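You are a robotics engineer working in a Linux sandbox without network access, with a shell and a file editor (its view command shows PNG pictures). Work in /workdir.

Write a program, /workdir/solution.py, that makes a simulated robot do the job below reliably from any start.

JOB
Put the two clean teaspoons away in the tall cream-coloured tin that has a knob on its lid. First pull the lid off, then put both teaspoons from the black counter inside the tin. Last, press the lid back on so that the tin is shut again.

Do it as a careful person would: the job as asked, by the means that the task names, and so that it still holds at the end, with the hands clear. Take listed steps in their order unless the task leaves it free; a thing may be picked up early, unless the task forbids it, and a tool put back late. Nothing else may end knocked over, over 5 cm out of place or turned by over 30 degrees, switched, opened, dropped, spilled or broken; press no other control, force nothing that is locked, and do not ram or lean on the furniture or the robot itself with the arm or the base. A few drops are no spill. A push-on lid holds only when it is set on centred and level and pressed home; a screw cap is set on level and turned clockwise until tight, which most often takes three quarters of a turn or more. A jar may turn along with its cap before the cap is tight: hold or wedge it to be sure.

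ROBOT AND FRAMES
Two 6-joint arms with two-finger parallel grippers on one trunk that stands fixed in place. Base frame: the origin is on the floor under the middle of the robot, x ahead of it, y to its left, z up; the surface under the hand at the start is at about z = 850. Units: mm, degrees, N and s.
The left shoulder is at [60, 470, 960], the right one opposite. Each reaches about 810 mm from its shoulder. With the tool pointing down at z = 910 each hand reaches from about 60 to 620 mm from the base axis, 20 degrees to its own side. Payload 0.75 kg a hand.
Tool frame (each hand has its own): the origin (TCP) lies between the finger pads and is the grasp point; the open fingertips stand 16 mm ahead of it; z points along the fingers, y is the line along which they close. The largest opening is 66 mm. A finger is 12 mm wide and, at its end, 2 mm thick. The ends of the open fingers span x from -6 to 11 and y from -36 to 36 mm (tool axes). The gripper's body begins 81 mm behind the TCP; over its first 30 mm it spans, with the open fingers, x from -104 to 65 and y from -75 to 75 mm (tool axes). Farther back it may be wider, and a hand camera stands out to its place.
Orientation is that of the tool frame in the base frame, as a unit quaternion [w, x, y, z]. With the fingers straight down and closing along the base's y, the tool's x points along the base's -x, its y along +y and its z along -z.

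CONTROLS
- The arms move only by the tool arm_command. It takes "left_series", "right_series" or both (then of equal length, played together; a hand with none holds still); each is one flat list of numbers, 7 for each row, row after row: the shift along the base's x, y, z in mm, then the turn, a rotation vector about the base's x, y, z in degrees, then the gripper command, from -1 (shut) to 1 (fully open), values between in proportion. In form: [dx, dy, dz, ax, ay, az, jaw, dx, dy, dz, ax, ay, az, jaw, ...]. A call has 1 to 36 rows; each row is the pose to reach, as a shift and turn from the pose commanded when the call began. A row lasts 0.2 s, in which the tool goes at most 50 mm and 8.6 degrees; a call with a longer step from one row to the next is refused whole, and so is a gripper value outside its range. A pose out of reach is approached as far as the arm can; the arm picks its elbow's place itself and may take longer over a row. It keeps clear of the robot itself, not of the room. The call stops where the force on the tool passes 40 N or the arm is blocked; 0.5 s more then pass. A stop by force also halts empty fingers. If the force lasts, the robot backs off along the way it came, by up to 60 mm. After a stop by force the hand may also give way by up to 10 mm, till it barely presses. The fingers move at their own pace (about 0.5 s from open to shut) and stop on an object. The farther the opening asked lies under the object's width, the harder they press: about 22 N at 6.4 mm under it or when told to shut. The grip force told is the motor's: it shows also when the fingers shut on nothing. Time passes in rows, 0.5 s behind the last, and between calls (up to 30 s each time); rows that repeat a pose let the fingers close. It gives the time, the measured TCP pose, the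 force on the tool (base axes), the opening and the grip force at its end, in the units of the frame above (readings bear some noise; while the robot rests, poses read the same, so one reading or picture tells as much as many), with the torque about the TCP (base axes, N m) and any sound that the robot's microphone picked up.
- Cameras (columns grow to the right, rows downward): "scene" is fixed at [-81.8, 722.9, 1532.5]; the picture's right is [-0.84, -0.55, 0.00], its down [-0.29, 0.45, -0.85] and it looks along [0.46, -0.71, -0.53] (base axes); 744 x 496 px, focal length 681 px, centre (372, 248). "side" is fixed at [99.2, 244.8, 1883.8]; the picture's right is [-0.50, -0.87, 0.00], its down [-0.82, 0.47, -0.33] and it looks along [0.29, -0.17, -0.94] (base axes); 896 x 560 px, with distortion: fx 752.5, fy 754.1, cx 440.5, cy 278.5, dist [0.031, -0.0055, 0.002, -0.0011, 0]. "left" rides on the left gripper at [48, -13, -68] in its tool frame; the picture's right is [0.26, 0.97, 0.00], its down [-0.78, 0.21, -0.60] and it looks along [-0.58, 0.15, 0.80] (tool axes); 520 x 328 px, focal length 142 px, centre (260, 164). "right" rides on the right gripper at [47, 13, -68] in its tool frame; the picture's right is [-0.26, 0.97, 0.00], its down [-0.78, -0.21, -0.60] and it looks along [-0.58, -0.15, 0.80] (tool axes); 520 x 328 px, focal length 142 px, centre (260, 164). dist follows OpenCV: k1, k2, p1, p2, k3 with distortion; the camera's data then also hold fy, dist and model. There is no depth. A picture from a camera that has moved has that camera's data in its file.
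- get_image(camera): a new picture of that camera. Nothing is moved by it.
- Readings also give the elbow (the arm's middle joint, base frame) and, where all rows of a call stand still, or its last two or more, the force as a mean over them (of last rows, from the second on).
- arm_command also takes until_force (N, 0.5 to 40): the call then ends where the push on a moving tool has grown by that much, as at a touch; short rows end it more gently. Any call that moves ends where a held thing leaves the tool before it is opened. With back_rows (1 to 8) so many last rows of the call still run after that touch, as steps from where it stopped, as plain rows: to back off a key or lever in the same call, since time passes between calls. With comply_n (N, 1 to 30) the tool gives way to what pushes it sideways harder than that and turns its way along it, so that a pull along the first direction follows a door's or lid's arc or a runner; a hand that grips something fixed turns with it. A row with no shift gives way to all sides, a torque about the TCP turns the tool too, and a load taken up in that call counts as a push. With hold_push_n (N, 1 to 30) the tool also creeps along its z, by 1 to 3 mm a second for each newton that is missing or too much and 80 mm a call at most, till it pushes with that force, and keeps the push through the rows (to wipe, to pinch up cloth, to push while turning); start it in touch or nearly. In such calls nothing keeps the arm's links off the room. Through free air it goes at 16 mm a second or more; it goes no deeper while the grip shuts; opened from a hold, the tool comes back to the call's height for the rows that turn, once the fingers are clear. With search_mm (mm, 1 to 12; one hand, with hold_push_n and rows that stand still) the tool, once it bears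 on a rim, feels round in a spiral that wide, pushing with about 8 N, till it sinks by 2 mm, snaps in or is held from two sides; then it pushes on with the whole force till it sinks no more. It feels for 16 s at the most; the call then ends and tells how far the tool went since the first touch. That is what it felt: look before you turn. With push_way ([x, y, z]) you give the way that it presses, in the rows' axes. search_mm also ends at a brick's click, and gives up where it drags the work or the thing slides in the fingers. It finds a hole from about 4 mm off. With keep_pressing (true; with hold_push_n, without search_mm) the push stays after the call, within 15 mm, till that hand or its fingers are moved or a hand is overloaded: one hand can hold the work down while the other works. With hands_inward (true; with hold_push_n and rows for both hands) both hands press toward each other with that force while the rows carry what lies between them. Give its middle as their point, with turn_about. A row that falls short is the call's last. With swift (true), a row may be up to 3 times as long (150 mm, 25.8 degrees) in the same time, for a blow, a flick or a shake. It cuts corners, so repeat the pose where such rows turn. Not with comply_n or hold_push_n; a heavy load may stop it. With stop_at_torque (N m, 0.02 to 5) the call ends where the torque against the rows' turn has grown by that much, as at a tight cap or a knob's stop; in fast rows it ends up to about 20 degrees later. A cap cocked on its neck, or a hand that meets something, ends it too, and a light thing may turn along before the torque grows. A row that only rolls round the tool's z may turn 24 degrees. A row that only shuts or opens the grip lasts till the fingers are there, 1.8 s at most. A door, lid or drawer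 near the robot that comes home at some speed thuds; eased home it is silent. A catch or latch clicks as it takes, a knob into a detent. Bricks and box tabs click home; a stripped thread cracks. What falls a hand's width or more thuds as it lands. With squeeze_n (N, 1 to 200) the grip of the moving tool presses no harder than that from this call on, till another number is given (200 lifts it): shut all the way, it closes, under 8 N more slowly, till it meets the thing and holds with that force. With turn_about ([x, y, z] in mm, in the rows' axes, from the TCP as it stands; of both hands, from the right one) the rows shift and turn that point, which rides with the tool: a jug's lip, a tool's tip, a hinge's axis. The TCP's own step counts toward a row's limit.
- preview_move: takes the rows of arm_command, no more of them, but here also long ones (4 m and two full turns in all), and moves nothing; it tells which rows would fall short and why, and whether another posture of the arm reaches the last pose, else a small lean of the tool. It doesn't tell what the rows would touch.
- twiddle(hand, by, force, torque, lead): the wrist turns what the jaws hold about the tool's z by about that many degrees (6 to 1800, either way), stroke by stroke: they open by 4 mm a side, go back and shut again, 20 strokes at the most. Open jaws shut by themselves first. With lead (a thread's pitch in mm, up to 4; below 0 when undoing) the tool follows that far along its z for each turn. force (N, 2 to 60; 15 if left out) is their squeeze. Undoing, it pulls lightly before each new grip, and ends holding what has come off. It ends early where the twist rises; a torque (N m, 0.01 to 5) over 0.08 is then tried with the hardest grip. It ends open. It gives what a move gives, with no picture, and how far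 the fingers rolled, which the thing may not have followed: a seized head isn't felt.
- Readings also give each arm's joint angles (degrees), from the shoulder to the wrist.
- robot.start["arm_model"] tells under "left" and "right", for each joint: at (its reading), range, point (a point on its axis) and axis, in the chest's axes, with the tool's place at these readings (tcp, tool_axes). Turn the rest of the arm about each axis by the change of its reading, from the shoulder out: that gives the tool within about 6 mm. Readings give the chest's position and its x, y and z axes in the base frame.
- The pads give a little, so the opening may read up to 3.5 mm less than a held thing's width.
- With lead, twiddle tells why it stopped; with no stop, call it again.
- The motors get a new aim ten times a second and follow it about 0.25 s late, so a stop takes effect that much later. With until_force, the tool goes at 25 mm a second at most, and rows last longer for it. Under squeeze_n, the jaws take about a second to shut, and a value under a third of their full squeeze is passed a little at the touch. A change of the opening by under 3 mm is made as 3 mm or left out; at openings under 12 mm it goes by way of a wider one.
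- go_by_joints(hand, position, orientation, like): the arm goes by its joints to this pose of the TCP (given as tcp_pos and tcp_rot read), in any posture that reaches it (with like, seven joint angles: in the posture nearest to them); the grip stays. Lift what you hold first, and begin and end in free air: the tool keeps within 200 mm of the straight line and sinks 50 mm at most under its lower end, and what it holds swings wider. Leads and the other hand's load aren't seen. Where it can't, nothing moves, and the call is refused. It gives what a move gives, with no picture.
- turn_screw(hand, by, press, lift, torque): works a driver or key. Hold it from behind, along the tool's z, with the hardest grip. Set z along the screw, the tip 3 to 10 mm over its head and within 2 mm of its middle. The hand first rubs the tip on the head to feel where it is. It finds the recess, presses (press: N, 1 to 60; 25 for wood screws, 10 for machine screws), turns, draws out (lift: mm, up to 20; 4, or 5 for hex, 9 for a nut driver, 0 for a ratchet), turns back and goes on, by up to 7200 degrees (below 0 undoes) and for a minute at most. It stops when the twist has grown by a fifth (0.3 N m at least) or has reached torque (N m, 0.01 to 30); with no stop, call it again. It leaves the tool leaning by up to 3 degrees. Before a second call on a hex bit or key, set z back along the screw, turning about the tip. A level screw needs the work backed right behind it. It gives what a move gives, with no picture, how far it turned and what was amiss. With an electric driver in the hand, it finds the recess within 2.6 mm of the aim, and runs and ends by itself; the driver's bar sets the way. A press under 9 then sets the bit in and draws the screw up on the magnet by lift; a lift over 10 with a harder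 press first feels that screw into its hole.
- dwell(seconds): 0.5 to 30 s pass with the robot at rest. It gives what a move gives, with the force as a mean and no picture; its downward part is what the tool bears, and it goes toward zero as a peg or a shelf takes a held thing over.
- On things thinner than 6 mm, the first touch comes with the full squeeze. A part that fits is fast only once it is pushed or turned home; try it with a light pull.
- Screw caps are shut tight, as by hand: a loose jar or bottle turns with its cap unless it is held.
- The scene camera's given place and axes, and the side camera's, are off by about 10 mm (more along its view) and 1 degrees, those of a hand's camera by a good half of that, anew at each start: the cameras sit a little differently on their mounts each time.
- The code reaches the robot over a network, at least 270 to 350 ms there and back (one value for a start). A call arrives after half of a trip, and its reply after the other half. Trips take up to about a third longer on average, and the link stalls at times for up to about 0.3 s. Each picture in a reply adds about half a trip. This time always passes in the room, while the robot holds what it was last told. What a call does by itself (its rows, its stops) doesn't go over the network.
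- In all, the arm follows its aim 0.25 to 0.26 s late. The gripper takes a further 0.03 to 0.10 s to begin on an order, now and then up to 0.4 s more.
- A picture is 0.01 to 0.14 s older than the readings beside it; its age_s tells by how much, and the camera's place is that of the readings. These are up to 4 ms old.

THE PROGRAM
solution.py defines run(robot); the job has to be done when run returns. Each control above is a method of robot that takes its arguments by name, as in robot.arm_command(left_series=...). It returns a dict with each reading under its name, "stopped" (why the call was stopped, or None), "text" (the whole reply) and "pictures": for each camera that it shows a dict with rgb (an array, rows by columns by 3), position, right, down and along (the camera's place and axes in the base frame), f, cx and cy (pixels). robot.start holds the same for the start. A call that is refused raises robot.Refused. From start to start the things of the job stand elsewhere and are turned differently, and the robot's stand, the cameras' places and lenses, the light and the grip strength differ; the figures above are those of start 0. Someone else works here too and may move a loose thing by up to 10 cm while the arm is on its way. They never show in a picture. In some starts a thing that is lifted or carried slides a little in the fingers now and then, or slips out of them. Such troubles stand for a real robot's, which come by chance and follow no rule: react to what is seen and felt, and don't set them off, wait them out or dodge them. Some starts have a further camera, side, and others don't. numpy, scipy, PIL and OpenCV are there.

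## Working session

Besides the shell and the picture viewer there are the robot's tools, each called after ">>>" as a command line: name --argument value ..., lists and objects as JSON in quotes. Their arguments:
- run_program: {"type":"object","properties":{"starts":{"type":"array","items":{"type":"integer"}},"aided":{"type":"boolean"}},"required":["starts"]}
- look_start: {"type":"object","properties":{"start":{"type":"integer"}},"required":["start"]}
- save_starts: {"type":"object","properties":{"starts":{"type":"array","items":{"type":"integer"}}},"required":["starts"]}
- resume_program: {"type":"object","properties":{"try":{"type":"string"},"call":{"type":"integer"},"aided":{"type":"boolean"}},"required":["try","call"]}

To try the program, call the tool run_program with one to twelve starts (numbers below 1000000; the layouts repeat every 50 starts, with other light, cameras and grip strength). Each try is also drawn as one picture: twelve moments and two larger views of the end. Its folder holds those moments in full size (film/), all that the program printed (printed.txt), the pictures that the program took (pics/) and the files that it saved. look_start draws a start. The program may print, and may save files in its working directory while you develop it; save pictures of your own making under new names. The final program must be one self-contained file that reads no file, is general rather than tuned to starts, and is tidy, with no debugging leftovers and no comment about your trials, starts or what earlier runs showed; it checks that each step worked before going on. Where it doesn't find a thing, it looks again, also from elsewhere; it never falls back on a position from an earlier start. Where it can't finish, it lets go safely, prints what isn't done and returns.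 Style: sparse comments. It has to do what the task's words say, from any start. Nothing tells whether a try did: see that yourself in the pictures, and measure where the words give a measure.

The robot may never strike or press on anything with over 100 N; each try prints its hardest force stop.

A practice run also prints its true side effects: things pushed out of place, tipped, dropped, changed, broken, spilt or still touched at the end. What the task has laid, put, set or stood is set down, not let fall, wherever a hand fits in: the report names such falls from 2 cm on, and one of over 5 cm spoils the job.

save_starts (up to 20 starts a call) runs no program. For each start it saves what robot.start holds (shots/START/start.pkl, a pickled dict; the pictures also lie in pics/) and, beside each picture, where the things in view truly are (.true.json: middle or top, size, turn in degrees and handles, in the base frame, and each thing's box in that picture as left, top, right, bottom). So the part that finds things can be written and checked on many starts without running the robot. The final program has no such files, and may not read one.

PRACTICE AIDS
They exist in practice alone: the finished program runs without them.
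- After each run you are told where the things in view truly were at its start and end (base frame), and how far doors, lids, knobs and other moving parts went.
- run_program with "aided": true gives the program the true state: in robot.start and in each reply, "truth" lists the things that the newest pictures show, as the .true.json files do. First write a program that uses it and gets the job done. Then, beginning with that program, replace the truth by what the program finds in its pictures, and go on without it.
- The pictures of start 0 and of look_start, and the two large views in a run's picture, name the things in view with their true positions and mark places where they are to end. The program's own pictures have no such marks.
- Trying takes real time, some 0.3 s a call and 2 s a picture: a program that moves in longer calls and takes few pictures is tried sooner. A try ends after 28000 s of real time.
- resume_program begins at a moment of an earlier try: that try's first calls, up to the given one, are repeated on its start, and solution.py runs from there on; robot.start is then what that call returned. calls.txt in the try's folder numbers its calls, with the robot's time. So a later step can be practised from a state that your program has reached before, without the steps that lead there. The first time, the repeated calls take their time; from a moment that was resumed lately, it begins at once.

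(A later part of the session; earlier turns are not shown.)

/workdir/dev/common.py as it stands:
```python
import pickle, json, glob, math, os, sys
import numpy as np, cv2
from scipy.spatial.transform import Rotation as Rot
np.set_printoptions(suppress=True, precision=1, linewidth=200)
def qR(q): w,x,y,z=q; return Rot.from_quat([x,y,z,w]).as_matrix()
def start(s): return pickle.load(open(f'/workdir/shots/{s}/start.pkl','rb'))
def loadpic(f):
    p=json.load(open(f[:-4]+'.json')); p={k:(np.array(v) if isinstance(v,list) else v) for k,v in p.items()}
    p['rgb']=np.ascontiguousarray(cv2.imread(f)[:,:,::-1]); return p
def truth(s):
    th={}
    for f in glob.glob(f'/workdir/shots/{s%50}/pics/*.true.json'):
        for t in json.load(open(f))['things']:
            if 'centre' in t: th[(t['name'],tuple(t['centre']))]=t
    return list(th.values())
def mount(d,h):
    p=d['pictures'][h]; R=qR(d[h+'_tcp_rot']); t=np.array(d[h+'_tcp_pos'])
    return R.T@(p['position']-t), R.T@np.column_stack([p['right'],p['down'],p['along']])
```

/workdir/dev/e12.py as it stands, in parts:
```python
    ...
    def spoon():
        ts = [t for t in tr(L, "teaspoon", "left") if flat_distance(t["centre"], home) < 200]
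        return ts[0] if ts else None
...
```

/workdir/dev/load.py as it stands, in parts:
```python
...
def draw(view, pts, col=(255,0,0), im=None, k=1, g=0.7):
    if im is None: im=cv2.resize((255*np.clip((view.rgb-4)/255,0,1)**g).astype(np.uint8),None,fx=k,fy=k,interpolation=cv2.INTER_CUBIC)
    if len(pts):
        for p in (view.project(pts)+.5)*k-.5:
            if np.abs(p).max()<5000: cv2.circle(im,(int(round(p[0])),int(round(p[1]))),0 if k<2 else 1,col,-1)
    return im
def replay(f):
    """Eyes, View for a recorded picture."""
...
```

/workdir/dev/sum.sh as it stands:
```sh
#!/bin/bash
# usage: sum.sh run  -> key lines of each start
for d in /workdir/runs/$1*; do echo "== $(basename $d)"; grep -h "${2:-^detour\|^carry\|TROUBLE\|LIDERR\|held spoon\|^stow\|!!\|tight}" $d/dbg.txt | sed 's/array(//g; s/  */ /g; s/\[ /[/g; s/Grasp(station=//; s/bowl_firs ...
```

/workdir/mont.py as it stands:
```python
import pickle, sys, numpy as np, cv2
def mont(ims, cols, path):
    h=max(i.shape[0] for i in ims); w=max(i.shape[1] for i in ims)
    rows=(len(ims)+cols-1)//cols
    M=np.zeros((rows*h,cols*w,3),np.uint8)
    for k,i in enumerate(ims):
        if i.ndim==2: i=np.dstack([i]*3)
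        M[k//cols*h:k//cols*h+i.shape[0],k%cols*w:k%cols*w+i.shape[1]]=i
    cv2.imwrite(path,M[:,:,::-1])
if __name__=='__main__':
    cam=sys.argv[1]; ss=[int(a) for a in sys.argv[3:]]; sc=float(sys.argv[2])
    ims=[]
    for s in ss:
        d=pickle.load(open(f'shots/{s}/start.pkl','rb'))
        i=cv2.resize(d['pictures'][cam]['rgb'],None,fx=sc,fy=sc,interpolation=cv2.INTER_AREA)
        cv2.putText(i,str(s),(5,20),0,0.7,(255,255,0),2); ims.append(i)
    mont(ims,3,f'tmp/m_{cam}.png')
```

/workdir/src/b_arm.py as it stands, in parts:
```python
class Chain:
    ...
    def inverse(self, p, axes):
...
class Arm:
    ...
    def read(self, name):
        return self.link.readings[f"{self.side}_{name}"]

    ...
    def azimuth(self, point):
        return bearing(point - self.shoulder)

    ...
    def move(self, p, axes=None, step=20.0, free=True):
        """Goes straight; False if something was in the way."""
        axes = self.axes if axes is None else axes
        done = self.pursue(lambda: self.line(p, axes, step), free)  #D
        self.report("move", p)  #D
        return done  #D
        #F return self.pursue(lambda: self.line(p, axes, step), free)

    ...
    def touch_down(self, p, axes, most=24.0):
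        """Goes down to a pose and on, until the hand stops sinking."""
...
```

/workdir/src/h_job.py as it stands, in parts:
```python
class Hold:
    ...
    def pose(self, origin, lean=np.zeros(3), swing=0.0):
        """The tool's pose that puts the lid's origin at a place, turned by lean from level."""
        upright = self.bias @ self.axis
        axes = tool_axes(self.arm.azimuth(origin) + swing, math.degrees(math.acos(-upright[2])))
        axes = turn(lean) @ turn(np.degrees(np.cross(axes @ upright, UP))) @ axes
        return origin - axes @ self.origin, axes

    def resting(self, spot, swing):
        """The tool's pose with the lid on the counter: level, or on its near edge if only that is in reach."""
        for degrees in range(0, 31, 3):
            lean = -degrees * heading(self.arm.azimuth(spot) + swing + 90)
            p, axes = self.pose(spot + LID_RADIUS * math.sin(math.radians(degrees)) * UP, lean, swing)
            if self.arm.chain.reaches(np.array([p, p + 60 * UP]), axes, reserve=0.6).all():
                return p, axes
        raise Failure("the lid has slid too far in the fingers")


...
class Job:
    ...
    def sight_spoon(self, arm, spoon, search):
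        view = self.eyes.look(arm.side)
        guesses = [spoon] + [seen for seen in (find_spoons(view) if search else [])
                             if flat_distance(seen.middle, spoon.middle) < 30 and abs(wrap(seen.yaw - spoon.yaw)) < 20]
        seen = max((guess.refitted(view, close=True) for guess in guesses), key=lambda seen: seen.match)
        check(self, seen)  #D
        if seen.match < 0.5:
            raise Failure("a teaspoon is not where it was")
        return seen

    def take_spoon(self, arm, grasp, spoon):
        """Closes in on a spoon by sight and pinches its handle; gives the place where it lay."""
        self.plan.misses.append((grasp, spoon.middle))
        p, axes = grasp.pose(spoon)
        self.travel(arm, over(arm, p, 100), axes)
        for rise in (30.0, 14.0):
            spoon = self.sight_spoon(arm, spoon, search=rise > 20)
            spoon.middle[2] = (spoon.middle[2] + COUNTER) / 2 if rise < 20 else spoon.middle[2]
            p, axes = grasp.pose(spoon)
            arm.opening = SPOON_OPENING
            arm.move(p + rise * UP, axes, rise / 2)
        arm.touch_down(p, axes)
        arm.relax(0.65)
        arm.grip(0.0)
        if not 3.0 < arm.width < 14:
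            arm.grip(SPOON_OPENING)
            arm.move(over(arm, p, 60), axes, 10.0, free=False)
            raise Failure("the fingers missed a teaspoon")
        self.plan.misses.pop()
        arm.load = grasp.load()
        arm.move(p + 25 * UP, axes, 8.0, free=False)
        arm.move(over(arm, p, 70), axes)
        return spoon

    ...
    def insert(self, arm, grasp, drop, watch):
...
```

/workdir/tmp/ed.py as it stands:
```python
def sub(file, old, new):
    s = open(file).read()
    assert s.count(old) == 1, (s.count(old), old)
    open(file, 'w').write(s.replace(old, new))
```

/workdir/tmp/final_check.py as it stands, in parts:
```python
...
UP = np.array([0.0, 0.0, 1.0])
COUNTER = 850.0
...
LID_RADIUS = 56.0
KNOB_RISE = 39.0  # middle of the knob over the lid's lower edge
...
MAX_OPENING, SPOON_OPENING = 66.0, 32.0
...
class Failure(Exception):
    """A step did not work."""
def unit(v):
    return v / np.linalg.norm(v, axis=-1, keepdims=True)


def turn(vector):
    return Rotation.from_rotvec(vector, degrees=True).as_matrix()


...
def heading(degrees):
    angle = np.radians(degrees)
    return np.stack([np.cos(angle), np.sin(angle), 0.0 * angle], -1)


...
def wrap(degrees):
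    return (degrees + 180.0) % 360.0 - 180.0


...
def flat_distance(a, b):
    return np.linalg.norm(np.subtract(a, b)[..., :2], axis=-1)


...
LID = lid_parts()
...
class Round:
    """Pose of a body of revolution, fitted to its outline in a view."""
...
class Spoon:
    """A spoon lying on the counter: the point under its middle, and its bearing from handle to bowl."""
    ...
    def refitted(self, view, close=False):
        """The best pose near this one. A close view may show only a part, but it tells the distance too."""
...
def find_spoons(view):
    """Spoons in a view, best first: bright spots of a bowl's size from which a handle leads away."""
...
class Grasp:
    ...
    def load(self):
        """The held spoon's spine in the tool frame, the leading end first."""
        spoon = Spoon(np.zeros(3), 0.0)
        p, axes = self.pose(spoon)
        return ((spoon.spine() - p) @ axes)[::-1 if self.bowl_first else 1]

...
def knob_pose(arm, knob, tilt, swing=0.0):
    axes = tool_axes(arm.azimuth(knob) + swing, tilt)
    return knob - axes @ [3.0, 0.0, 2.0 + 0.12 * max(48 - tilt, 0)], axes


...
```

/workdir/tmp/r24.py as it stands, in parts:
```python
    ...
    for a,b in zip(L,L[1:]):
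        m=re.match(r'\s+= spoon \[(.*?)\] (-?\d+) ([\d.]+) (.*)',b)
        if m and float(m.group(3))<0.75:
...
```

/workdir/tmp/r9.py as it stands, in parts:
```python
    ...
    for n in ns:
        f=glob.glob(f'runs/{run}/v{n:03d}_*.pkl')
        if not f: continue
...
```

```bash
cd /workdir && dev/sum.sh 036 '^detour\|TROUBLE\|LIDERR\|!!\|tight\|hook'
```

```text
== 036_start115
 !! pop 
 tight route -1.6 [99.0, 89.0, 58.0, 94.0, 25.0, 99.0, 32.0, 60.0, 48.0]
 hook 180
 = LIDERR  0.4 -1.6 -0.7 tilt 13
 !! snap 
== 036_start116
 !! pop 
 tight route -2.0 [99.0, 96.0, 71.0, 99.0, 15.0, 99.0, 28.0, 58.0, 38.0]
TROUBLE stow_spoon a teaspoon is not where it was
TROUBLE stow_spoon a teaspoon is not where it was
TROUBLE stow_spoon a teaspoon is not where it was
 hook 180
 = LIDERR  -0.9 -1.1 0.8 tilt 12
 !! snap 
== 036_start121
 !! pop 
 tight route -1.9 [99.0, 90.0, 73.0, 99.0, 31.0, 88.0, 63.0, 99.0, 20.0]
 hook 90
 = LIDERR  3.2 1.5 1.4 tilt 12
 !! snap 
== 036_start122
 !! pop 
 tight route -1.4 [99.0, 82.0, 67.0, 99.0, 19.0, 85.0, 30.0, 55.0, 43.0]
 hook 180
 = LIDERR  1.3 0.3 1.4 tilt 12
 !! snap 
== 036_start126
 !! pop 
 tight route -0.6 [99.0, 61.0, 42.0, 99.0, 25.0, 94.0, 39.0, 58.0, 48.0]
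 hook 180
 = LIDERR  3.0 -0.1 1.5 tilt 12
 !! snap 
== 036_start130
 !! pop 
 tight route -2.3 [99.0, 69.0, 70.0, 99.0, 26.0, 99.0, 29.0, 59.0, 49.0]
 tight route -2.9 [99.0, 99.0, 75.0, 99.0, 37.0, 99.0, 74.0, 99.0, 23.0]
 hook 180
 = LIDERR  -1.0 0.8 0.2 tilt 12
 !! snap 
== 036_start131
 !! pop 
 tight route -2.4 [99.0, 91.0, 65.0, 90.0, 20.0, 99.0, 24.0, 59.0, 43.0]
 hook 180
 = LIDERR  5.2 1.9 0.8 tilt 13
 !! snap 
== 036_start132
 !! pop 
 tight route -3.5 [99.0, 84.0, 67.0, 99.0, 20.0, 99.0, 33.0, 58.0, 43.0]
 !!  stopped in row 5 (right hand): the held thing left the tool; the commanded pose is now the measured one
TROUBLE stow_spoon something slipped out of the right hand
 hook 180
 = LIDERR  0.0 2.6 -2.8 tilt 13
 !! snap 
== 036_start134
 !! pop 
 tight route -2.2 [89.0, 85.0, 73.0, 94.0, 26.0, 99.0, 29.0, 58.0, 48.0]
 tight route -0.2 [84.0, 84.0, 70.0, 95.0, 27.0, 99.0, 30.0, 65.0, 50.0]
 hook 180
 = LIDERR  2.8 2.1 0.8 tilt 11
 !! snap 
== 036_start135
 !! pop 
TROUBLE open_tin the lid has slid too far in the fingers
 tight route -4.1 [99.0, 53.0, 81.0, 92.0, 20.0, 75.0, 30.0, 59.0, 44.0]
 !!  stopped in row 11 (left hand): the held thing left the tool; the commanded pose is now the measured one
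TROUBLE stow_spoon something slipped out of the left hand
 !!  stopped in row 8 (right hand): the held thing left the tool; the commanded pose is now the measured one
TROUBLE stow_spoon something slipped out of the right hand
 tight route -6.0 [99.0, 24.0, 96.0, 99.0, 42.0, 12.0, 18.0, 85.0, 63.0]
 hook 90
 = LIDERR  2.9 -2.8 -0.1 tilt 12
 !! snap 
```

```bash
cd /workdir && cat dev/lg.sh; grep -n "spoons\|= spoon\|TROUBLE\|^stow\|view" runs/036_start116/dbg.txt | sed 's/array(//g; s/  */ /g' | cut -c1-200 | sed -n 15,110p
```

```text
#!/bin/bash
# usage: lg.sh run from-pattern n
f=$(ls -d /workdir/runs/$1*|head -1)/dbg.txt
sed 's/ e=\[.*//; s/array(//g; s/  */ /g; s/\[ /[/g; s/ t=[0-9.]*//' $f | { if [ -z "$F" ]; then sed 's/ F=\[[^]]*\]//'; else cat; fi; } | grep -v "^ view" | cut -c1-170 | sed -n "/$2/,\$p" | head -${3:-60}
49: view 14 right [48]
51: view 15 right [49]
53: view 16 left [51]
56: view 17 left [53]
59: view 18 left [55]
66: view 19 left [60]
69: view 20 right [62]
71: view 21 left [63]
75: view 22 left [65]
85: view 23 left [74]
88: view 24 left [76]
93: view 25 left [80]
95:stow left Grasp(station=45, bowl_first=True, lean=12) 37.21819850394646
97: view 26 right [82]
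99: view 27 right [83]
101: view 28 left [85]
102: = spoon [478.6 212.1 844.1] 268 1.0 ('err', [18.6, 12.1]), -2)
104: view 29 left [87]
105: = spoon [481.9 202.2 841.8] 266 0.1 ('err', [21.9, 2.2]), -4)
106:TROUBLE stow_spoon a teaspoon is not where it was
112: view 30 left [93]
114: view 31 left [95]
116: view 32 left [97]
119: view 33 right [100]
121: view 34 right [102]
123: view 35 right [104]
125: view 36 scene [106]
126: view 37 side [107]
128: view 38 left [109]
130: view 39 left [111]
133: view 40 right [114]
135: view 41 right [116]
137:spoons [([468.2, 189.5, 850. ]), 269, 1.0), ([ 465.2, -200. , 850. ]), 267, 1.0), ([474.7, 250. , 850. ]), 266, 0.93)]
139: view 42 left [119]
141:stow left Grasp(station=45, bowl_first=True, lean=24) 37.75656683804996
143: view 43 right [121]
145: view 44 right [122]
147: view 45 left [124]
148: = spoon [475. 213.7 838.8] 270 1.0 ('err', [15. , 13.7]), 0)
150: view 46 left [126]
151: = spoon [478.9 201.6 838.1] 266 0.17 ('err', [18.9, 1.6]), -4)
152:TROUBLE stow_spoon a teaspoon is not where it was
158: view 47 left [132]
160: view 48 left [134]
162: view 49 left [136]
165: view 50 right [139]
167: view 51 right [141]
169: view 52 right [143]
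171: view 53 scene [145]
172: view 54 side [146]
174: view 55 left [148]
176: view 56 left [150]
179: view 57 right [153]
181: view 58 right [155]
183:spoons [([470. , 189.7, 850. ]), 268, 1.0), ([ 468. , -196.3, 850. ]), 266, 1.0), ([475.7, 250.5, 850. ]), 268, 0.93)]
185: view 59 left [158]
187:stow left Grasp(station=45, bowl_first=True, lean=0) 42.72216564886814
189: view 60 right [160]
191: view 61 right [161]
193: view 62 left [163]
194: = spoon [480.8 207.7 852.2] 267 1.0 ('err', [20.8, 7.7]), -3)
196: view 63 left [165]
197: = spoon [468.9 203.8 846.3] 268 0.86 ('err', [8.9, 3.8]), -2)
208: view 64 right [176]
219: view 65 left [186]
221: view 66 left [187]
222: view 67 right [188]
223:spoons []
227: view 68 right [192]
229:stow right Grasp(station=45, bowl_first=True, lean=12) 57.59848518349187
231: view 69 left [194]
233: view 70 left [195]
235: view 71 right [197]
236: = spoon [ 476.9 -189. 852.9] 267 1.0 ('err', [-3.1, 1. ]), -3)
238: view 72 right [199]
239: = spoon [ 476.6 -191. 850.7] 267 1.0 ('err', [-3.4, -1. ]), -3)
253: view 73 left [213]
263: view 74 right [222]
265: view 75 left [223]
266: view 76 right [224]
267:spoons []
271: view 77 left [228]
273:stow left Grasp(station=45, bowl_first=True, lean=12) 37.21819850394646
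275: view 78 right [230]
277: view 79 right [231]
279: view 80 left [233]
280: = spoon [469.1 238.5 850.7] 272 0.1 ('err', [-95.9, 147.5]), -142)
281:TROUBLE stow_spoon a teaspoon is not where it was
287: view 81 left [239]
289: view 82 left [241]
291: view 83 left [243]
294: view 84 right [246]
296: view 85 right [248]
298: view 86 right [250]
300: view 87 scene [252]
301: view 88 side [253]
```

```bash
cd /workdir && grep -n "" runs/036_start135/dbg.txt | sed 's/array(//g; s/  */ /g; s/F=.*w=/w=/; s/ e=.*//' | cut -c1-170 | sed -n '/^[0-9]*:carry/,/^[0-9]*:stow/p' | head -70
```

```text
47:carry left [704. 208. 850.] 54 0 30.826650263759156
48:[47] r travel t=97.3 p=[ 485.6 -62.4 1139. ] err=[-1.4 0.8 -0.7] tilt=35.7 w=66.0
49: view 14 right [48]
50: = tea [577.6 43.5 990.4] [1. 0.4] 0.97 157 ('err', [-5.4, 0.5, 5.9]), 0)
51: view 15 right [49]
52:[50] l travel t=99.6 p=[ 509.6 121.3 1076.9] err=[ 0.2 -1.3 -1.2] tilt=36.1 w=66.0
53: view 16 left [51]
54: = tea [584.5 47.9 986.7] [1.8 0.4] 0.95 189 ('err', [1.5, 4.9, 2.2]), 0)
55:[52] l travel t=102.2 p=[ 540.5 83.7 1063.3] err=[-0. 0.4 -1.2] tilt=53.6 w=66.0
56: view 17 left [53]
57: = lid [586.5 48.7 970.9] [-0.3 2. ] 0.81 145 ('err', [ 3.5, 5.7, -0.1]), 0)
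58:[54] l move t=104.5 p=[ 567.2 66.1 1030.7] err=[-0.2 0.9 -0.4] tilt=53.7 w=66.0
59: view 18 left [55]
60: = lid [586.9 48.8 969.8] [-1. 3.1] 0.76 139 ('err', [ 3.9, 5.8, -1.2]), 0)
61:[56] l move t=106.7 p=[ 586.2 51.7 1012.6] err=[-0.1 0.9 0.3] tilt=54.1 w=66.0
62:[57] l grip t=108.3 p=[ 586.2 50.6 1014.1] err=None tilt=54.1 w=19.5
63: view 19 left [58]
64: = lid [586.7 48.7 971.3] [1.5 1.1] 0.38 104 ('err', [3.7, 5.7, 0.3]), 0)
65: !! pop None
66:[59] l move t=111.3 p=[ 587. 50.8 1047.7] err=[ 0.8 0.2 -4.4] tilt=53.4 w=19.5
67: view 20 right [60]
68: drift [ 0.9 1.6 -0. ] 1.0 1.0 58
69: view 21 left [61]
70: = lid [ 586.7 49.4 1004.1] [ 4.2 -0.4] 0.43 103 ('err', [ 2.7, 6.4, -0.9]), 1)
71:TROUBLE open_tin the lid has slid too far in the fingers
72:[62] l move t=113.9 p=[ 586.5 51. 1026.3] err=[-0.5 0.2 -3.4] tilt=53.3 w=19.5
73:[63] l grip t=115.8 p=[ 586.5 51.1 1025.9] err=None tilt=53.2 w=43.7
74:[64] l travel t=119.8 p=[ 389.6 468.4 1151.4] err=[-0.4 -1.7 1.3] tilt=20.1 w=43.7
75:[65] r grip t=121.0 p=[ 486.9 -59.4 1139.6] err=None tilt=36.1 w=66.0
76:[66] r travel t=124.8 p=[ 389.7 -470.5 1150.1] err=[-0.3 -0.6 0. ] tilt=20.2 w=66.0
77:[67] l grip t=127.0 p=[ 388.4 469.3 1150.4] err=None tilt=20.0 w=65.7
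78:[68] l travel t=130.3 p=[ 510.9 121.5 1079.5] err=[ 0.3 -0.4 1.4] tilt=36.3 w=65.7
79: view 22 left [69]
80: = tea [583.5 49.8 986.5] [ 2.3 -0.1] 0.95 186 ('err', [0.5, 5.8, 2. ]), 0)
81:carry left [704. 232. 850.] 51 0 30.066943760041777
82:[70] r travel t=135.1 p=[ 487.7 -62.4 1140.3] err=[ 0.5 -0.3 0.6] tilt=36.0 w=66.0
83: view 23 right [71]
84: = tea [578.4 43.7 992.6] [1.2 0.6] 0.97 158 ('err', [-4.6, -0.3, 8.1]), 0)
85: view 24 right [72]
86:[73] l travel t=137.4 p=[ 509.9 125.6 1075.8] err=[ 0.4 1.9 -2.3] tilt=35.7 w=65.7
87: view 25 left [74]
88: = tea [584.9 48.5 987.9] [1.9 0.1] 0.95 188 ('err', [1.9, 4.5, 3.4]), 0)
89:[75] l travel t=139.8 p=[ 541.9 81.3 1067.7] err=[-0.8 -1. -0.9] tilt=50.8 w=65.7
90: view 26 left [76]
91: = lid [585.8 49.1 972.2] [1. 1.3] 0.79 147 ('err', [2.8, 5.1, 0.2]), 0)
92:[77] l move t=141.8 p=[ 570.1 65.1 1032.7] err=[ 1.6 0.8 -0.9] tilt=51.2 w=65.7
93: view 27 left [78]
94: = lid [585.9 48.9 971.3] [-0.5 3.1] 0.76 140 ('err', [ 2.9, 4.9, -0.7]), 0)
95:[79] l move t=143.8 p=[ 585.6 50. 1013.4] err=[-0.2 -0.8 -0.5] tilt=51.0 w=65.7
96:[80] l grip t=145.5 p=[ 586.1 49.3 1015.7] err=None tilt=51.0 w=19.2
97: view 28 left [81]
98: = lid [585.4 48.9 972.7] [1.2 0.5] 0.45 100 ('err', [3.4, 5.9, 0.7]), 1)
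99:[82] l move t=148.4 p=[ 586.5 49.8 1051.9] err=[ 0.4 0.5 -1.8] tilt=50.5 w=19.2
100: view 29 right [83]
101: drift [ 0.6 1.2 -0. ] 1.0 1.0 59
102: view 30 left [84]
103: = lid [ 585.2 49.7 1008.3] [ 3.3 -0.4] 0.44 100 ('err', [ 2.2, 5.7, -0.7]), 1)
104: tight route -4.102563604018407 [99.0, 53.0, 81.0, 92.0, 20.0, 75.0, 30.0, 59.0, 44.0]
105:[85] l travel t=153.8 p=[703. 232.8 950.7] err=[-0.5 0.1 -2.9] tilt=52.4 w=19.2
106: view 31 left [86]
107: = lid [703.6 232. 907.8] [-0.8 0.9] 0.48 98 ('err', [ 2.6, 6. , -0.2]), 2)
108:[87] l move t=156.3 p=[704.5 234. 905.3] err=[-0.2 1.3 -1.6] tilt=50.5 w=19.2
109:[88] l move t=157.7 p=[704.8 233.4 896.9] err=[ 0.1 0.7 -0. ] tilt=50.7 w=19.2
110:[89] l move t=158.9 p=[704.7 233.3 892.6] err=[-0. 0.6 -1.3] tilt=50.6 w=19.2
111:[90] l move t=160.1 p=[705. 233.3 892.1] err=[0.3 0.6 2.5] tilt=51.0 w=19.2
112:[91] l move t=161.5 p=[705.3 233.3 892. ] err=[0.6 0.6 5.4] tilt=51.1 w=19.2
113:[92] l relax t=162.8 p=[705.4 233.3 892. ] err=None tilt=51.2 w=19.2
114:[93] l grip t=164.8 p=[705.3 233.4 891.9] err=None tilt=51.1 w=66.0
115:[94] l move t=166.7 p=[668.1 246.8 940. ] err=[-0.6 0. -3.3] tilt=50.7 w=66.0
116:[95] l travel t=169.2 p=[ 510.7 122.6 1079.2] err=[-0.2 0.2 1.1] tilt=36.1 w=66.0
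```

```bash
cd /workdir && cat dev/vs.py; cat dev/load.py; python3 dev/vs.py 036_start116 2 1.6 28 29 62 63
```

```text
# usage: vs.py run cols scale n1 n2 ...  (masked views)
exec(open('/workdir/dev/load.py').read())
run=glob.glob(f'/workdir/runs/{sys.argv[1]}*')[0]; ims=[]
for n in sys.argv[4:]:
    v=replay(glob.glob(f'{run}/v{int(n):03d}_*.pkl')[0])[1]; im=masked(v) if not os.environ.get('RAW') else draw(v,[])
    k=float(sys.argv[3])*520/im.shape[1]; im=cv2.resize(im,None,fx=k,fy=k,interpolation=cv2.INTER_AREA if k<1 else cv2.INTER_CUBIC); cv2.putText(im,n,(4,16),0,.55,(255,255,0),1); ims.append(im)
mont(ims,int(sys.argv[2]),'/workdir/tmp/s.png')
import os, sys, glob, json, pickle
_cwd=os.getcwd(); os.chdir('/workdir/tmp')
for _f in sorted(glob.glob('/workdir/src/[a-z]_*.py')):
    exec(compile(open(_f).read(),_f,'exec'),globals())
    if _f.endswith('a_head.py'): exec(open('/workdir/src/dbg.py').read(),globals())
os.chdir(_cwd)
sys.path[:0]=['/workdir','/workdir/dev']
from common import start, loadpic, truth, qR
from mont import mont
def draw(view, pts, col=(255,0,0), im=None, k=1, g=0.7):
    if im is None: im=cv2.resize((255*np.clip((view.rgb-4)/255,0,1)**g).astype(np.uint8),None,fx=k,fy=k,interpolation=cv2.INTER_CUBIC)
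    if len(pts):
        for p in (view.project(pts)+.5)*k-.5:
            if np.abs(p).max()<5000: cv2.circle(im,(int(round(p[0])),int(round(p[1]))),0 if k<2 else 1,col,-1)
    return im
def replay(f):
    """Eyes, View for a recorded picture."""
    name, picture, r, mounts, neutral, count = pickle.load(open(f,'rb'))
    class Rb: start=dict(r, pictures={'left':picture,'right':picture})
    L=Link(Rb); arms=[Arm(L,s) for s in('left','right')]; E=Eyes(L,arms); E.mounts=mounts; E.neutral=neutral
    if isinstance(count,tuple):
        for a,k in zip(arms,count[1]): a.unskew(k)
    global record; record=lambda *a:None
    v=E.look(name,picture); v.name=name; v.truth=r.get('truth'); v.file=f
    return E,v
def views(run): return [replay(f)[1] for f in sorted(glob.glob(f'/workdir/runs/{run}/v*.pkl'))]
def masked(v,k=1):
    im=draw(v,[],k=1); c,_=cv2.findContours(v.hidden,cv2.RETR_LIST,cv2.CHAIN_APPROX_SIMPLE); cv2.drawContours(im,c,-1,(0,255,255),1); return cv2.resize(im,None,fx=k,fy=k,interpolation=cv2.INTER_AREA)
```

View /workdir/tmp/s.png

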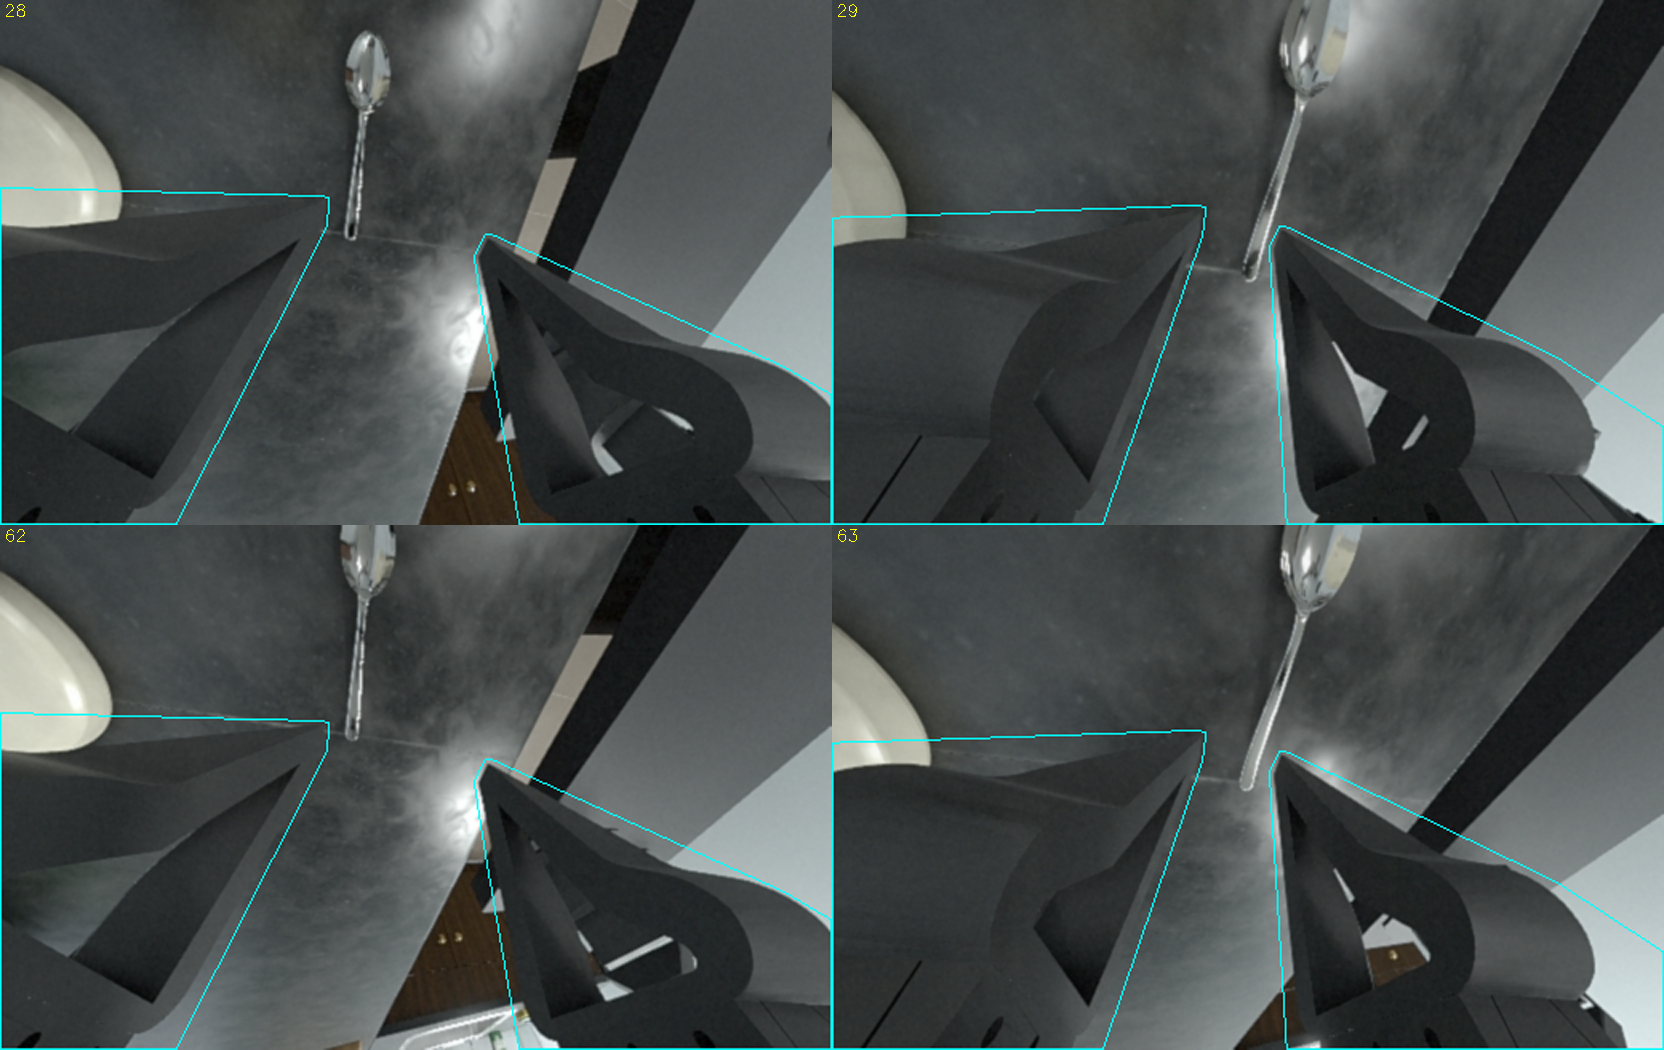

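```bash
cd /workdir && grep -n "calibrate\|skew" runs/036_start116/dbg.txt; cat > tmp/q1.py <<'EOF'
exec(open('/workdir/dev/load.py').read())
run='/workdir/runs/036_start116'
def pts(s): return Spoon.POINTS@turn(s.yaw*UP).T+s.middle
ims=[]
for n,s in ((28,Spoon([478.6,212.1,844.1],268)),(29,Spoon([478.6,212.1,844.1],268)),(45,Spoon([475,213.7,838.8],270)),(46,Spoon([475,213.7,838.8],270))):
    E,v=replay(glob.glob(f'{run}/v{n:03d}_*.pkl')[0])
    r=s.refitted(v,True); print(n,r.middle,r.yaw,r.match,v.position, [ (x.middle,x.yaw,x.match) for x in find_spoons(v)])
    im=draw(v,pts(s),k=2); im=draw(v,pts(r),(0,255,0),im,k=2); ims.append(im[:420,300:900])
mont(ims,2,'/workdir/tmp/s.png')
EOF
python3 tmp/q1.py
```

```text
6:calibrate left [ 2.4 -1.2  2.   0.1  0.7  0.6] 1.0
13:calibrate right [ 2.1  4.9 -2.3 -0.1  0.2 -0.3] 1.0
41:skew left [ 6.5  0.7 -0.4]
42:skew right [ 3.2 -0.1  2. ]
28 [479.2 212.6 843.4] 269.0 1.0 [ 448.8  208.3 1040.4] [(array([478.2, 213.5, 850. ]), 269.0, 0.9897661805152893)]
29 [481.9 202.1 841.9] 266.5 0.10087615996599197 [487.8 209.8 964.3] []
45 [475.2 213.6 837.3] 270.0 1.0 [ 450.4  222.9 1047.7] [(array([473.7, 217.5, 850. ]), 270.0, 0.8767375349998474)]
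46 [477.9 201.6 838.1] 267.0 0.14629387855529785 [484.7 229.6 964.2] []
```

View /workdir/tmp/s.png

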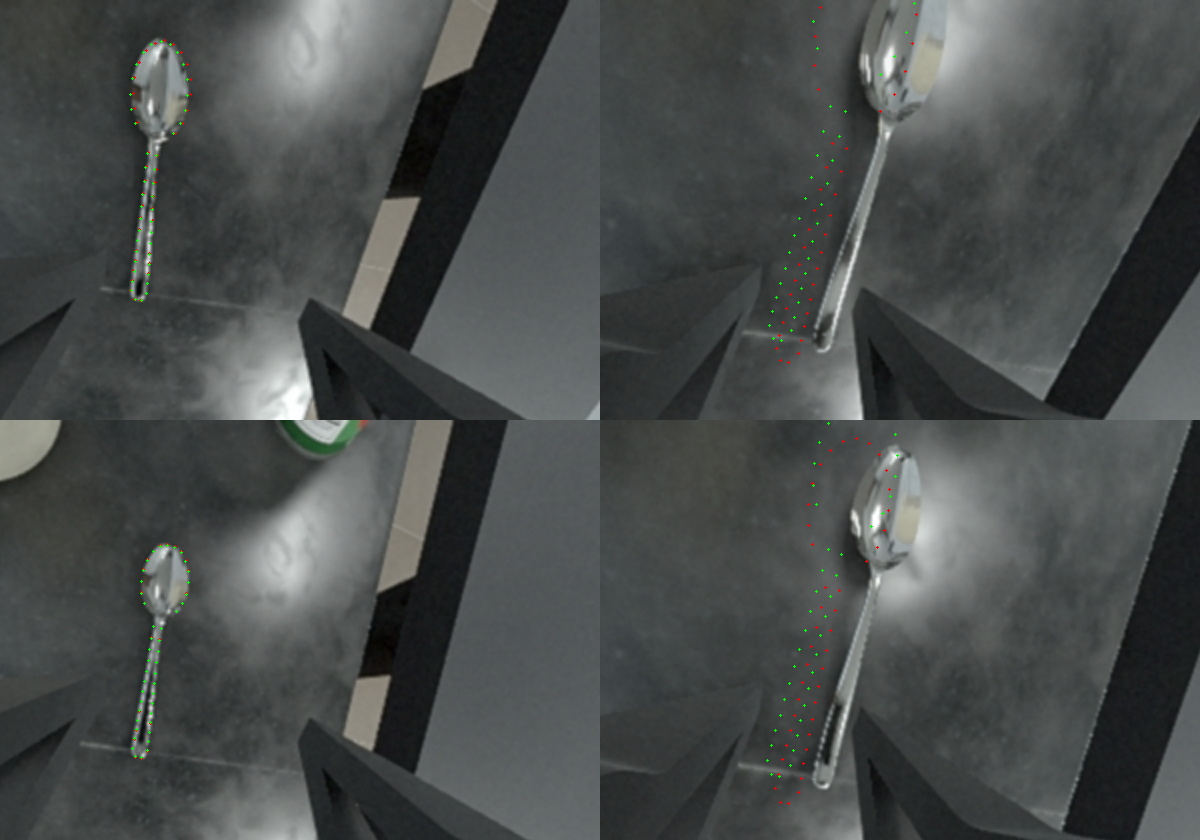

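```bash
cd /workdir && cat > tmp/q2.py <<'EOF'
exec(open('/workdir/dev/load.py').read())
run='/workdir/runs/036_start135'
E,v=replay(glob.glob(f'{run}/v019_*.pkl')[0]); arm=E.arms[0]
class H(Hold):
    def look(self): pass
lid=Round(LID,[586.9,48.8,969.8],[math.radians(-1),math.radians(3.1),1])
h=H(arm,E,lid)
E2,v2=replay(glob.glob(f'{run}/v021_*.pkl')[0]); a2=E2.arms[0]
h.axis=unit(np.array([math.radians(4.2),math.radians(-.4),1]))@a2.axes; h.origin=(np.array([586.7,49.4,1004.1])-a2.p)@a2.axes
spot=np.array([704.,208,850])
p,ax=knob_pose(arm,spot+KNOB_RISE*UP,54,0); print('plan',arm.chain.inverse(p,ax), arm.chain.inverse(p+70*UP,ax))
for d in range(-12,31,3):
    lean=-d*heading(arm.azimuth(spot)+90)
    p,ax=h.pose(spot+LID_RADIUS*math.sin(math.radians(abs(d)))*UP,lean,0)
    print(d,round(math.degrees(math.acos(-ax[2,2]))),arm.chain.inverse(p,ax),arm.chain.inverse(p+60*UP,ax))
EOF
python3 tmp/q2.py; grep -n "skew" runs/036_start135/dbg.txt
```

```text
plan [-21.7  57.3  55.   -6.1  14.3   7. ] [-21.7  52.3  50.3  -3.7  23.9   4.5]
-12 48 [-21.8  59.1  45.6  -2.3  28.2   3.7] [-21.8  56.1  39.5  -1.8  37.2   3.1]
-9 51 [-21.7  57.6  50.5  -3.   21.7   4.5] [-21.7  54.   45.5  -2.2  30.4   3.6]
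-6 54 [-21.7  56.6  54.8  -4.3  15.5   5.8] [-21.7  52.4  50.6  -2.8  23.9   4.2]
-3 57 [-21.7  55.8  58.6  -7.    9.5   8.6] [-21.7  51.2  55.1  -3.8  17.6   5.3]
0 60 [-21.7  55.4  61.9 -18.5   3.7  20.1] [-21.7  50.3  59.1  -5.9  11.5   7.4]
3 63 [ -21.7   54.7   64.7 -142.6    2.   144.2] [-21.7  49.3  62.2 -10.7   6.4  12.3]
6 66 [ -21.7   54.2   67.2 -169.5    6.7  171.2] [-21.7  48.6  65.1 -44.1   1.7  45.7]
9 69 [ -21.7   53.9   69.4 -173.9   11.6  175.6] [ -21.7   48.    67.6 -161.9    3.9  163.5]
12 72 [ -21.7   53.8   71.4 -175.6   16.4  177.3] [ -21.7   47.6   69.9 -171.9    8.8  173.5]
15 75 [ -21.7   53.9   73.1 -176.5   21.2  178.3] [ -21.7   47.5   72.  -174.7   13.6  176.4]
18 78 [ -21.7   54.2   74.6 -177.1   25.9  178.9] [ -21.7   47.5   73.7 -176.    18.4  177.7]
21 81 [ -21.7   54.6   75.8 -177.5   30.5  179.3] [ -21.7   47.7   75.3 -176.8   23.1  178.5]
24 84 [ -21.7   55.2   76.7 -177.8   35.1  179.7] [ -21.7   48.1   76.6 -177.3   27.8  179. ]
27 87 [ -21.7   56.    77.4 -178.    39.6  179.9] [ -21.7   48.6   77.6 -177.6   32.4  179.4]
30 90 [ -21.7   56.9   77.9 -178.2   43.9 -179.9] [ -21.7   49.3   78.4 -177.9   36.9  179.7]
41:skew left [-1.1 -0.5 -0.9]
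42:skew right [-0.5  2.  -0.2]
```

```bash
cd /workdir && python3 - <<'EOF'
import sys; sys.path.insert(0,'/workdir/tmp')
from ed import sub
f='/workdir/src/h_job.py'
sub(f,'''        """The tool's pose with the lid on the counter: level, or on its near edge if only that is in reach."""
        for degrees in range(0, 31, 3):
            lean = -degrees * heading(self.arm.azimuth(spot) + swing + 90)
            p, axes = self.pose(spot + LID_RADIUS * math.sin(math.radians(degrees)) * UP, lean, swing)''',
'''        """The tool's pose with the lid on the counter: level, or on one edge if only that is in reach."""
        for degrees in sorted(range(-30, 31, 3), key=abs):
            lean = degrees * heading(self.arm.azimuth(spot) + swing + 90)
            p, axes = self.pose(spot + LID_RADIUS * math.sin(math.radians(abs(degrees))) * UP, lean, swing)''')
sub(f,'''        guesses = [spoon] + [seen for seen in (find_spoons(view) if search else [])
                             if flat_distance(seen.middle, spoon.middle) < 30 and abs(wrap(seen.yaw - spoon.yaw)) < 20]
''','''        guesses = [Spoon(spoon.middle + shift * heading(spoon.yaw + 90), spoon.yaw) for shift in (0, -8, 8, -16, 16)]
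        guesses += [seen for seen in (find_spoons(view) if search else [])
                    if flat_distance(seen.middle, spoon.middle) < 40 and abs(wrap(seen.yaw - spoon.yaw)) < 20]
''')
EOF
grep -n "60.0" src/h_job.py
cat > tmp/q3.py <<'EOF'
# replay all close spoon sightings: old single guess vs. shifted guesses
exec(open('/workdir/dev/load.py').read())
import time
for run in sorted(sum((glob.glob(f'/workdir/runs/{a}*') for a in sys.argv[1:]),[])):
    L=open(run+'/dbg.txt').read().split('\n'); prev=None
    for i,l in enumerate(L):
        m=re.match(r'\s+= spoon \[(.*?)\] (-?\d+) ([\d.]+)',l)
        if l.startswith('stow') or l.startswith('detour') or 'TROUBLE' in l: prev=None
        if not m: continue
        s=Spoon([float(x) for x in m[1].split()],float(m[2]),float(m[3]))
        if prev is not None:
            n=int(L[i-1].split()[1]); E,v=replay(glob.glob(f'{run}/v{n:03d}_*.pkl')[0]); t=time.time()
            fits=[Spoon(prev.middle+k*heading(prev.yaw+90),prev.yaw).refitted(v,True) for k in (0,-8,8,-16,16)]
            b=max(fits,key=lambda f:f.match); d=b.middle-s.middle
            print(run[-12:],n,'old',s.match,'new',round(b.match,2),'along,across,up',np.array([d@heading(s.yaw),d@heading(s.yaw+90),d[2]]),'pred err',round((b.middle-prev.middle)@heading(s.yaw+90),1),[round(f.match,2) for f in fits],round(time.time()-t,1))
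            prev=None
        else: prev=s
EOF
python3 tmp/q3.py 036 033
```

```text
162:        spoons = distinct([spoon for view in views for spoon in find_spoons(view) if spoon.match > least], 60.0)
481:        self.spoons = distinct(others + self.spoons_in([self.eyes.look(side) for side in self.eyes.mounts]), 60.0)
033_start119 29 old 0.94 new 0.94 along,across,up [-0.1 -0.1 -0. ] pred err 0.9 [0.94, 0.94, 0.94, 0.94, 0.47] 0.2
033_start119 38 old 1.0 new 1.0 along,across,up [ 0.  -0.   0.1] pred err -2.9 [1.0, 1.0, 1.0, 1.0, 0.48] 0.2
033_start120 29 old 1.0 new 1.0 along,across,up [-0.2  0.5  0.8] pred err 2.6 [1.0, 1.0, 1.0, 0.53, 1.0] 0.2
033_start120 38 old 1.0 new 1.0 along,across,up [-0. -0.  0.] pred err -1.2 [1.0, 1.0, 1.0, 0.6, 0.24] 0.2
033_start123 29 old 1.0 new 1.0 along,across,up [-0.9 -0.   0.7] pred err -4.0 [1.0, 1.0, 1.0, 1.0, 0.53] 0.2
033_start123 38 old 1.0 new 1.0 along,across,up [ 0.6 -0.1  0.7] pred err -1.0 [1.0, 1.0, 1.0, 1.0, 0.56] 0.2
033_start127 29 old 0.99 new 1.0 along,across,up [-3.5 -0.6 -5.2] pred err -2.1 [1.0, 1.0, 1.0, 0.99, 0.46] 0.2
033_start127 38 old 1.0 new 1.0 along,across,up [ 0. -0.  0.] pred err -0.6 [1.0, 1.0, 1.0, 0.53, 1.0] 0.2
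033_start144 29 old 0.98 new 0.98 along,across,up [-0.  -0.1  0. ] pred err 0.5 [0.98, 0.98, 0.98, 0.98, 0.98] 0.2
033_start144 46 old 1.0 new 1.0 along,across,up [0.4 0.5 0.7] pred err 0.1 [1.0, 1.0, 1.0, 0.6, 0.58] 0.2
033_start144 55 old 1.0 new 1.0 along,across,up [ 0. -0. -0.] pred err 0.9 [1.0, 1.0, 1.0, 0.54, 1.0] 0.2
033_start174 29 old 0.9 new 0.9 along,across,up [ 0. -0.  0.] pred err -5.1 [0.9, 0.9, 0.89, 0.9, 0.24] 0.2
033_start174 38 old 1.0 new 1.0 along,across,up [-0.  -0.1  0.7] pred err 2.0 [1.0, 1.0, 1.0, 0.93, 1.0] 0.2
033_start187 29 old 0.19 new 0.49 along,across,up [  6.1 -16.5  -2.1] pred err -23.1 [0.19, 0.49, 0.22, 0.49, 0.39] 0.2
033_start187 46 old 0.8 new 0.81 along,across,up [-0.4  0.1  0.8] pred err -11.0 [0.8, 0.77, 0.59, 0.81, 0.63] 0.2
033_start187 55 old 1.0 new 1.0 along,across,up [-0. -0.  0.] pred err 1.1 [1.0, 1.0, 1.0, 0.44, 1.0] 0.2
033_start187 72 old 1.0 new 1.0 along,across,up [-0.1 -0.   0. ] pred err 1.1 [1.0, 1.0, 1.0, 0.65, 0.32] 0.2
033_start190 29 old 0.96 new 0.96 along,across,up [-0.1 -0.  -0. ] pred err -0.6 [0.96, 0.96, 0.96, 0.53, 0.54] 0.2
033_start190 38 old 1.0 new 1.0 along,across,up [-0. -0.  0.] pred err 2.3 [1.0, 1.0, 1.0, 0.59, 1.0] 0.2
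036_start115 29 old 0.94 new 0.94 along,across,up [-0.1  0.1  0.1] pred err -6.3 [0.94, 0.94, 0.26, 0.94, 0.49] 0.2
036_start115 38 old 1.0 new 1.0 along,across,up [-0.  0.  0.] pred err 0.5 [1.0, 1.0, 1.0, 0.63, 0.56] 0.2
036_start116 29 old 0.1 new 0.87 along,across,up [ -1.8 -18.1  -0.6] pred err -14.1 [0.1, 0.86, 0.1, 0.87, 0.43] 0.2
036_start116 46 old 0.17 new 0.79 along,across,up [ -4.2 -20.8  -6.7] pred err -16.1 [0.15, 0.79, 0.15, 0.78, 0.39] 0.2
036_start116 63 old 0.86 new 0.89 along,across,up [ 8.   1.6 10.2] pred err -10.1 [0.86, 0.87, 0.34, 0.89, 0.58] 0.2
036_start116 72 old 1.0 new 1.0 along,across,up [ 0.  0. -0.] pred err -0.2 [1.0, 1.0, 1.0, 0.6, 0.6] 0.2
036_start121 29 old 0.97 new 0.97 along,across,up [0.4 0.3 2.1] pred err 0.6 [0.97, 0.97, 0.97, 0.97, 0.4] 0.2
036_start121 38 old 1.0 new 1.0 along,across,up [-0.   0.  -0.1] pred err -1.7 [1.0, 1.0, 1.0, 0.39, 0.53] 0.2
036_start122 29 old 0.99 new 0.99 along,across,up [1.3 0.7 3. ] pred err 8.2 [0.99, 0.98, 0.99, 0.12, 0.99] 0.2
036_start122 38 old 0.98 new 0.98 along,across,up [-0. -0. -0.] pred err -3.6 [0.98, 0.98, 0.98, 0.98, 0.45] 0.2
036_start126 29 old 0.99 new 0.99 along,across,up [-0.1 -0.1  0.1] pred err -2.6 [0.99, 0.99, 0.99, 0.99, 0.6] 0.2
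036_start126 38 old 1.0 new 1.0 along,across,up [-0.  -0.1 -0.1] pred err 0.1 [1.0, 1.0, 1.0, 0.46, 1.0] 0.2
036_start130 29 old 0.98 new 0.99 along,across,up [-0.2  0.  -0.8] pred err 10.2 [0.99, 0.98, 0.98, 0.23, 0.99] 0.2
036_start130 38 old 0.99 new 0.99 along,across,up [-0.1  0.  -0.1] pred err -2.1 [0.99, 0.99, 0.99, 0.5, 0.23] 0.2
036_start131 29 old 0.91 new 0.96 along,across,up [3.1 1.6 5.9] pred err -5.0 [0.96, 0.96, 0.24, 0.96, 0.25] 0.2
036_start131 38 old 1.0 new 1.0 along,across,up [ 1.3 -0.2  2.2] pred err -2.7 [1.0, 1.0, 1.0, 1.0, 0.29] 0.2
036_start132 29 old 1.0 new 1.0 along,across,up [-0.6  0.2 -0.8] pred err 6.6 [1.0, 1.0, 1.0, 0.24, 1.0] 0.2
036_start132 38 old 1.0 new 1.0 along,across,up [-0. -0. -0.] pred err -1.0 [1.0, 1.0, 1.0, 1.0, 0.49] 0.2
036_start132 55 old 1.0 new 1.0 along,across,up [ 0.  0. -0.] pred err -0.8 [1.0, 1.0, 1.0, 0.53, 0.55] 0.2
036_start134 29 old 0.98 new 0.99 along,across,up [-0.3  0.3  0.8] pred err -0.4 [0.98, 0.98, 0.99, 0.98, 0.42] 0.2
036_start134 38 old 1.0 new 1.0 along,across,up [0.1 0.  0. ] pred err -0.2 [1.0, 1.0, 1.0, 0.44, 0.48] 0.2
036_start135 38 old 1.0 new 1.0 along,across,up [-0.  -0.  -0.1] pred err 4.3 [1.0, 1.0, 1.0, 0.54, 1.0] 0.2
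036_start135 55 old 1.0 new 1.0 along,across,up [ 0.9 -0.   1.4] pred err 1.1 [1.0, 1.0, 1.0, 0.43, 1.0] 0.2
036_start135 64 old 1.0 new 1.0 along,across,up [ 0.5  0.1 -0. ] pred err -2.4 [1.0, 1.0, 1.0, 0.53, 0.34] 0.2
036_start135 81 old 0.88 new 0.88 along,across,up [-0.   0.   0.1] pred err -1.3 [0.88, 0.88, 0.88, 0.14, 0.28] 0.2
```

```bash
cd /workdir && python3 - <<'EOF'
import sys; sys.path.insert(0,'/workdir/tmp')
from ed import sub
f='/workdir/src/h_job.py'
sub(f,'''for shift in (0, -8, 8, -16, 16)]''','''for shift in (0, -8, 8, -16, 16, -24, 24)]''')
sub(f,'''        if seen.match < 0.5:
            raise Failure("a teaspoon is not''','''        if seen.match < 0.68:
            raise Failure("a teaspoon is not''')
sub(f,'''        for rise in (30.0, 14.0):
            spoon = self.sight_spoon(arm, spoon, search=rise > 20)
            spoon.middle[2] = (spoon.middle[2] + COUNTER) / 2 if rise < 20 else spoon.middle[2]
            p, axes = grasp.pose(spoon)
            arm.opening = SPOON_OPENING
            arm.move(p + rise * UP, axes, rise / 2)
        arm.touch_down(p, axes)
''','''        arm.opening = SPOON_OPENING
        for look in range(4):
            before, spoon = spoon, self.sight_spoon(arm, spoon, search=not look)
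            if look and abs((spoon.middle - before.middle) @ heading(spoon.yaw + 90)) < 6:
                break
            p, axes = grasp.pose(spoon)
            arm.move(p + 30 * UP, axes, 15.0)
        spoon.middle[2] = (spoon.middle[2] + COUNTER) / 2
        p, axes = grasp.pose(spoon)
        arm.move(p + 14 * UP, axes, 7.0)
        arm.touch_down(p, axes)
''')
s=open(f).read().replace('if spoon.match > least], 60.0)','if spoon.match > least], 85.0)').replace('self.eyes.mounts]), 60.0)','self.eyes.mounts]), 85.0)'); open(f,'w').write(s)
EOF
grep -h "= spoon" runs/03[0-6]*/dbg.txt | sed 's/.*\] \(-\?[0-9]*\) \([0-9.]*\).*/\2/' | sort -n | head -20 | tr '\n' ' '; python3 dev/vs.py 033_start187 2 1.3 28 29 45 46
```

```text
0.03 0.05 0.1 0.1 0.13 0.17 0.19 0.29 0.47 0.49 0.54 0.55 0.61 0.66 0.71 0.71 0.72 0.72 0.77 0.77 
```

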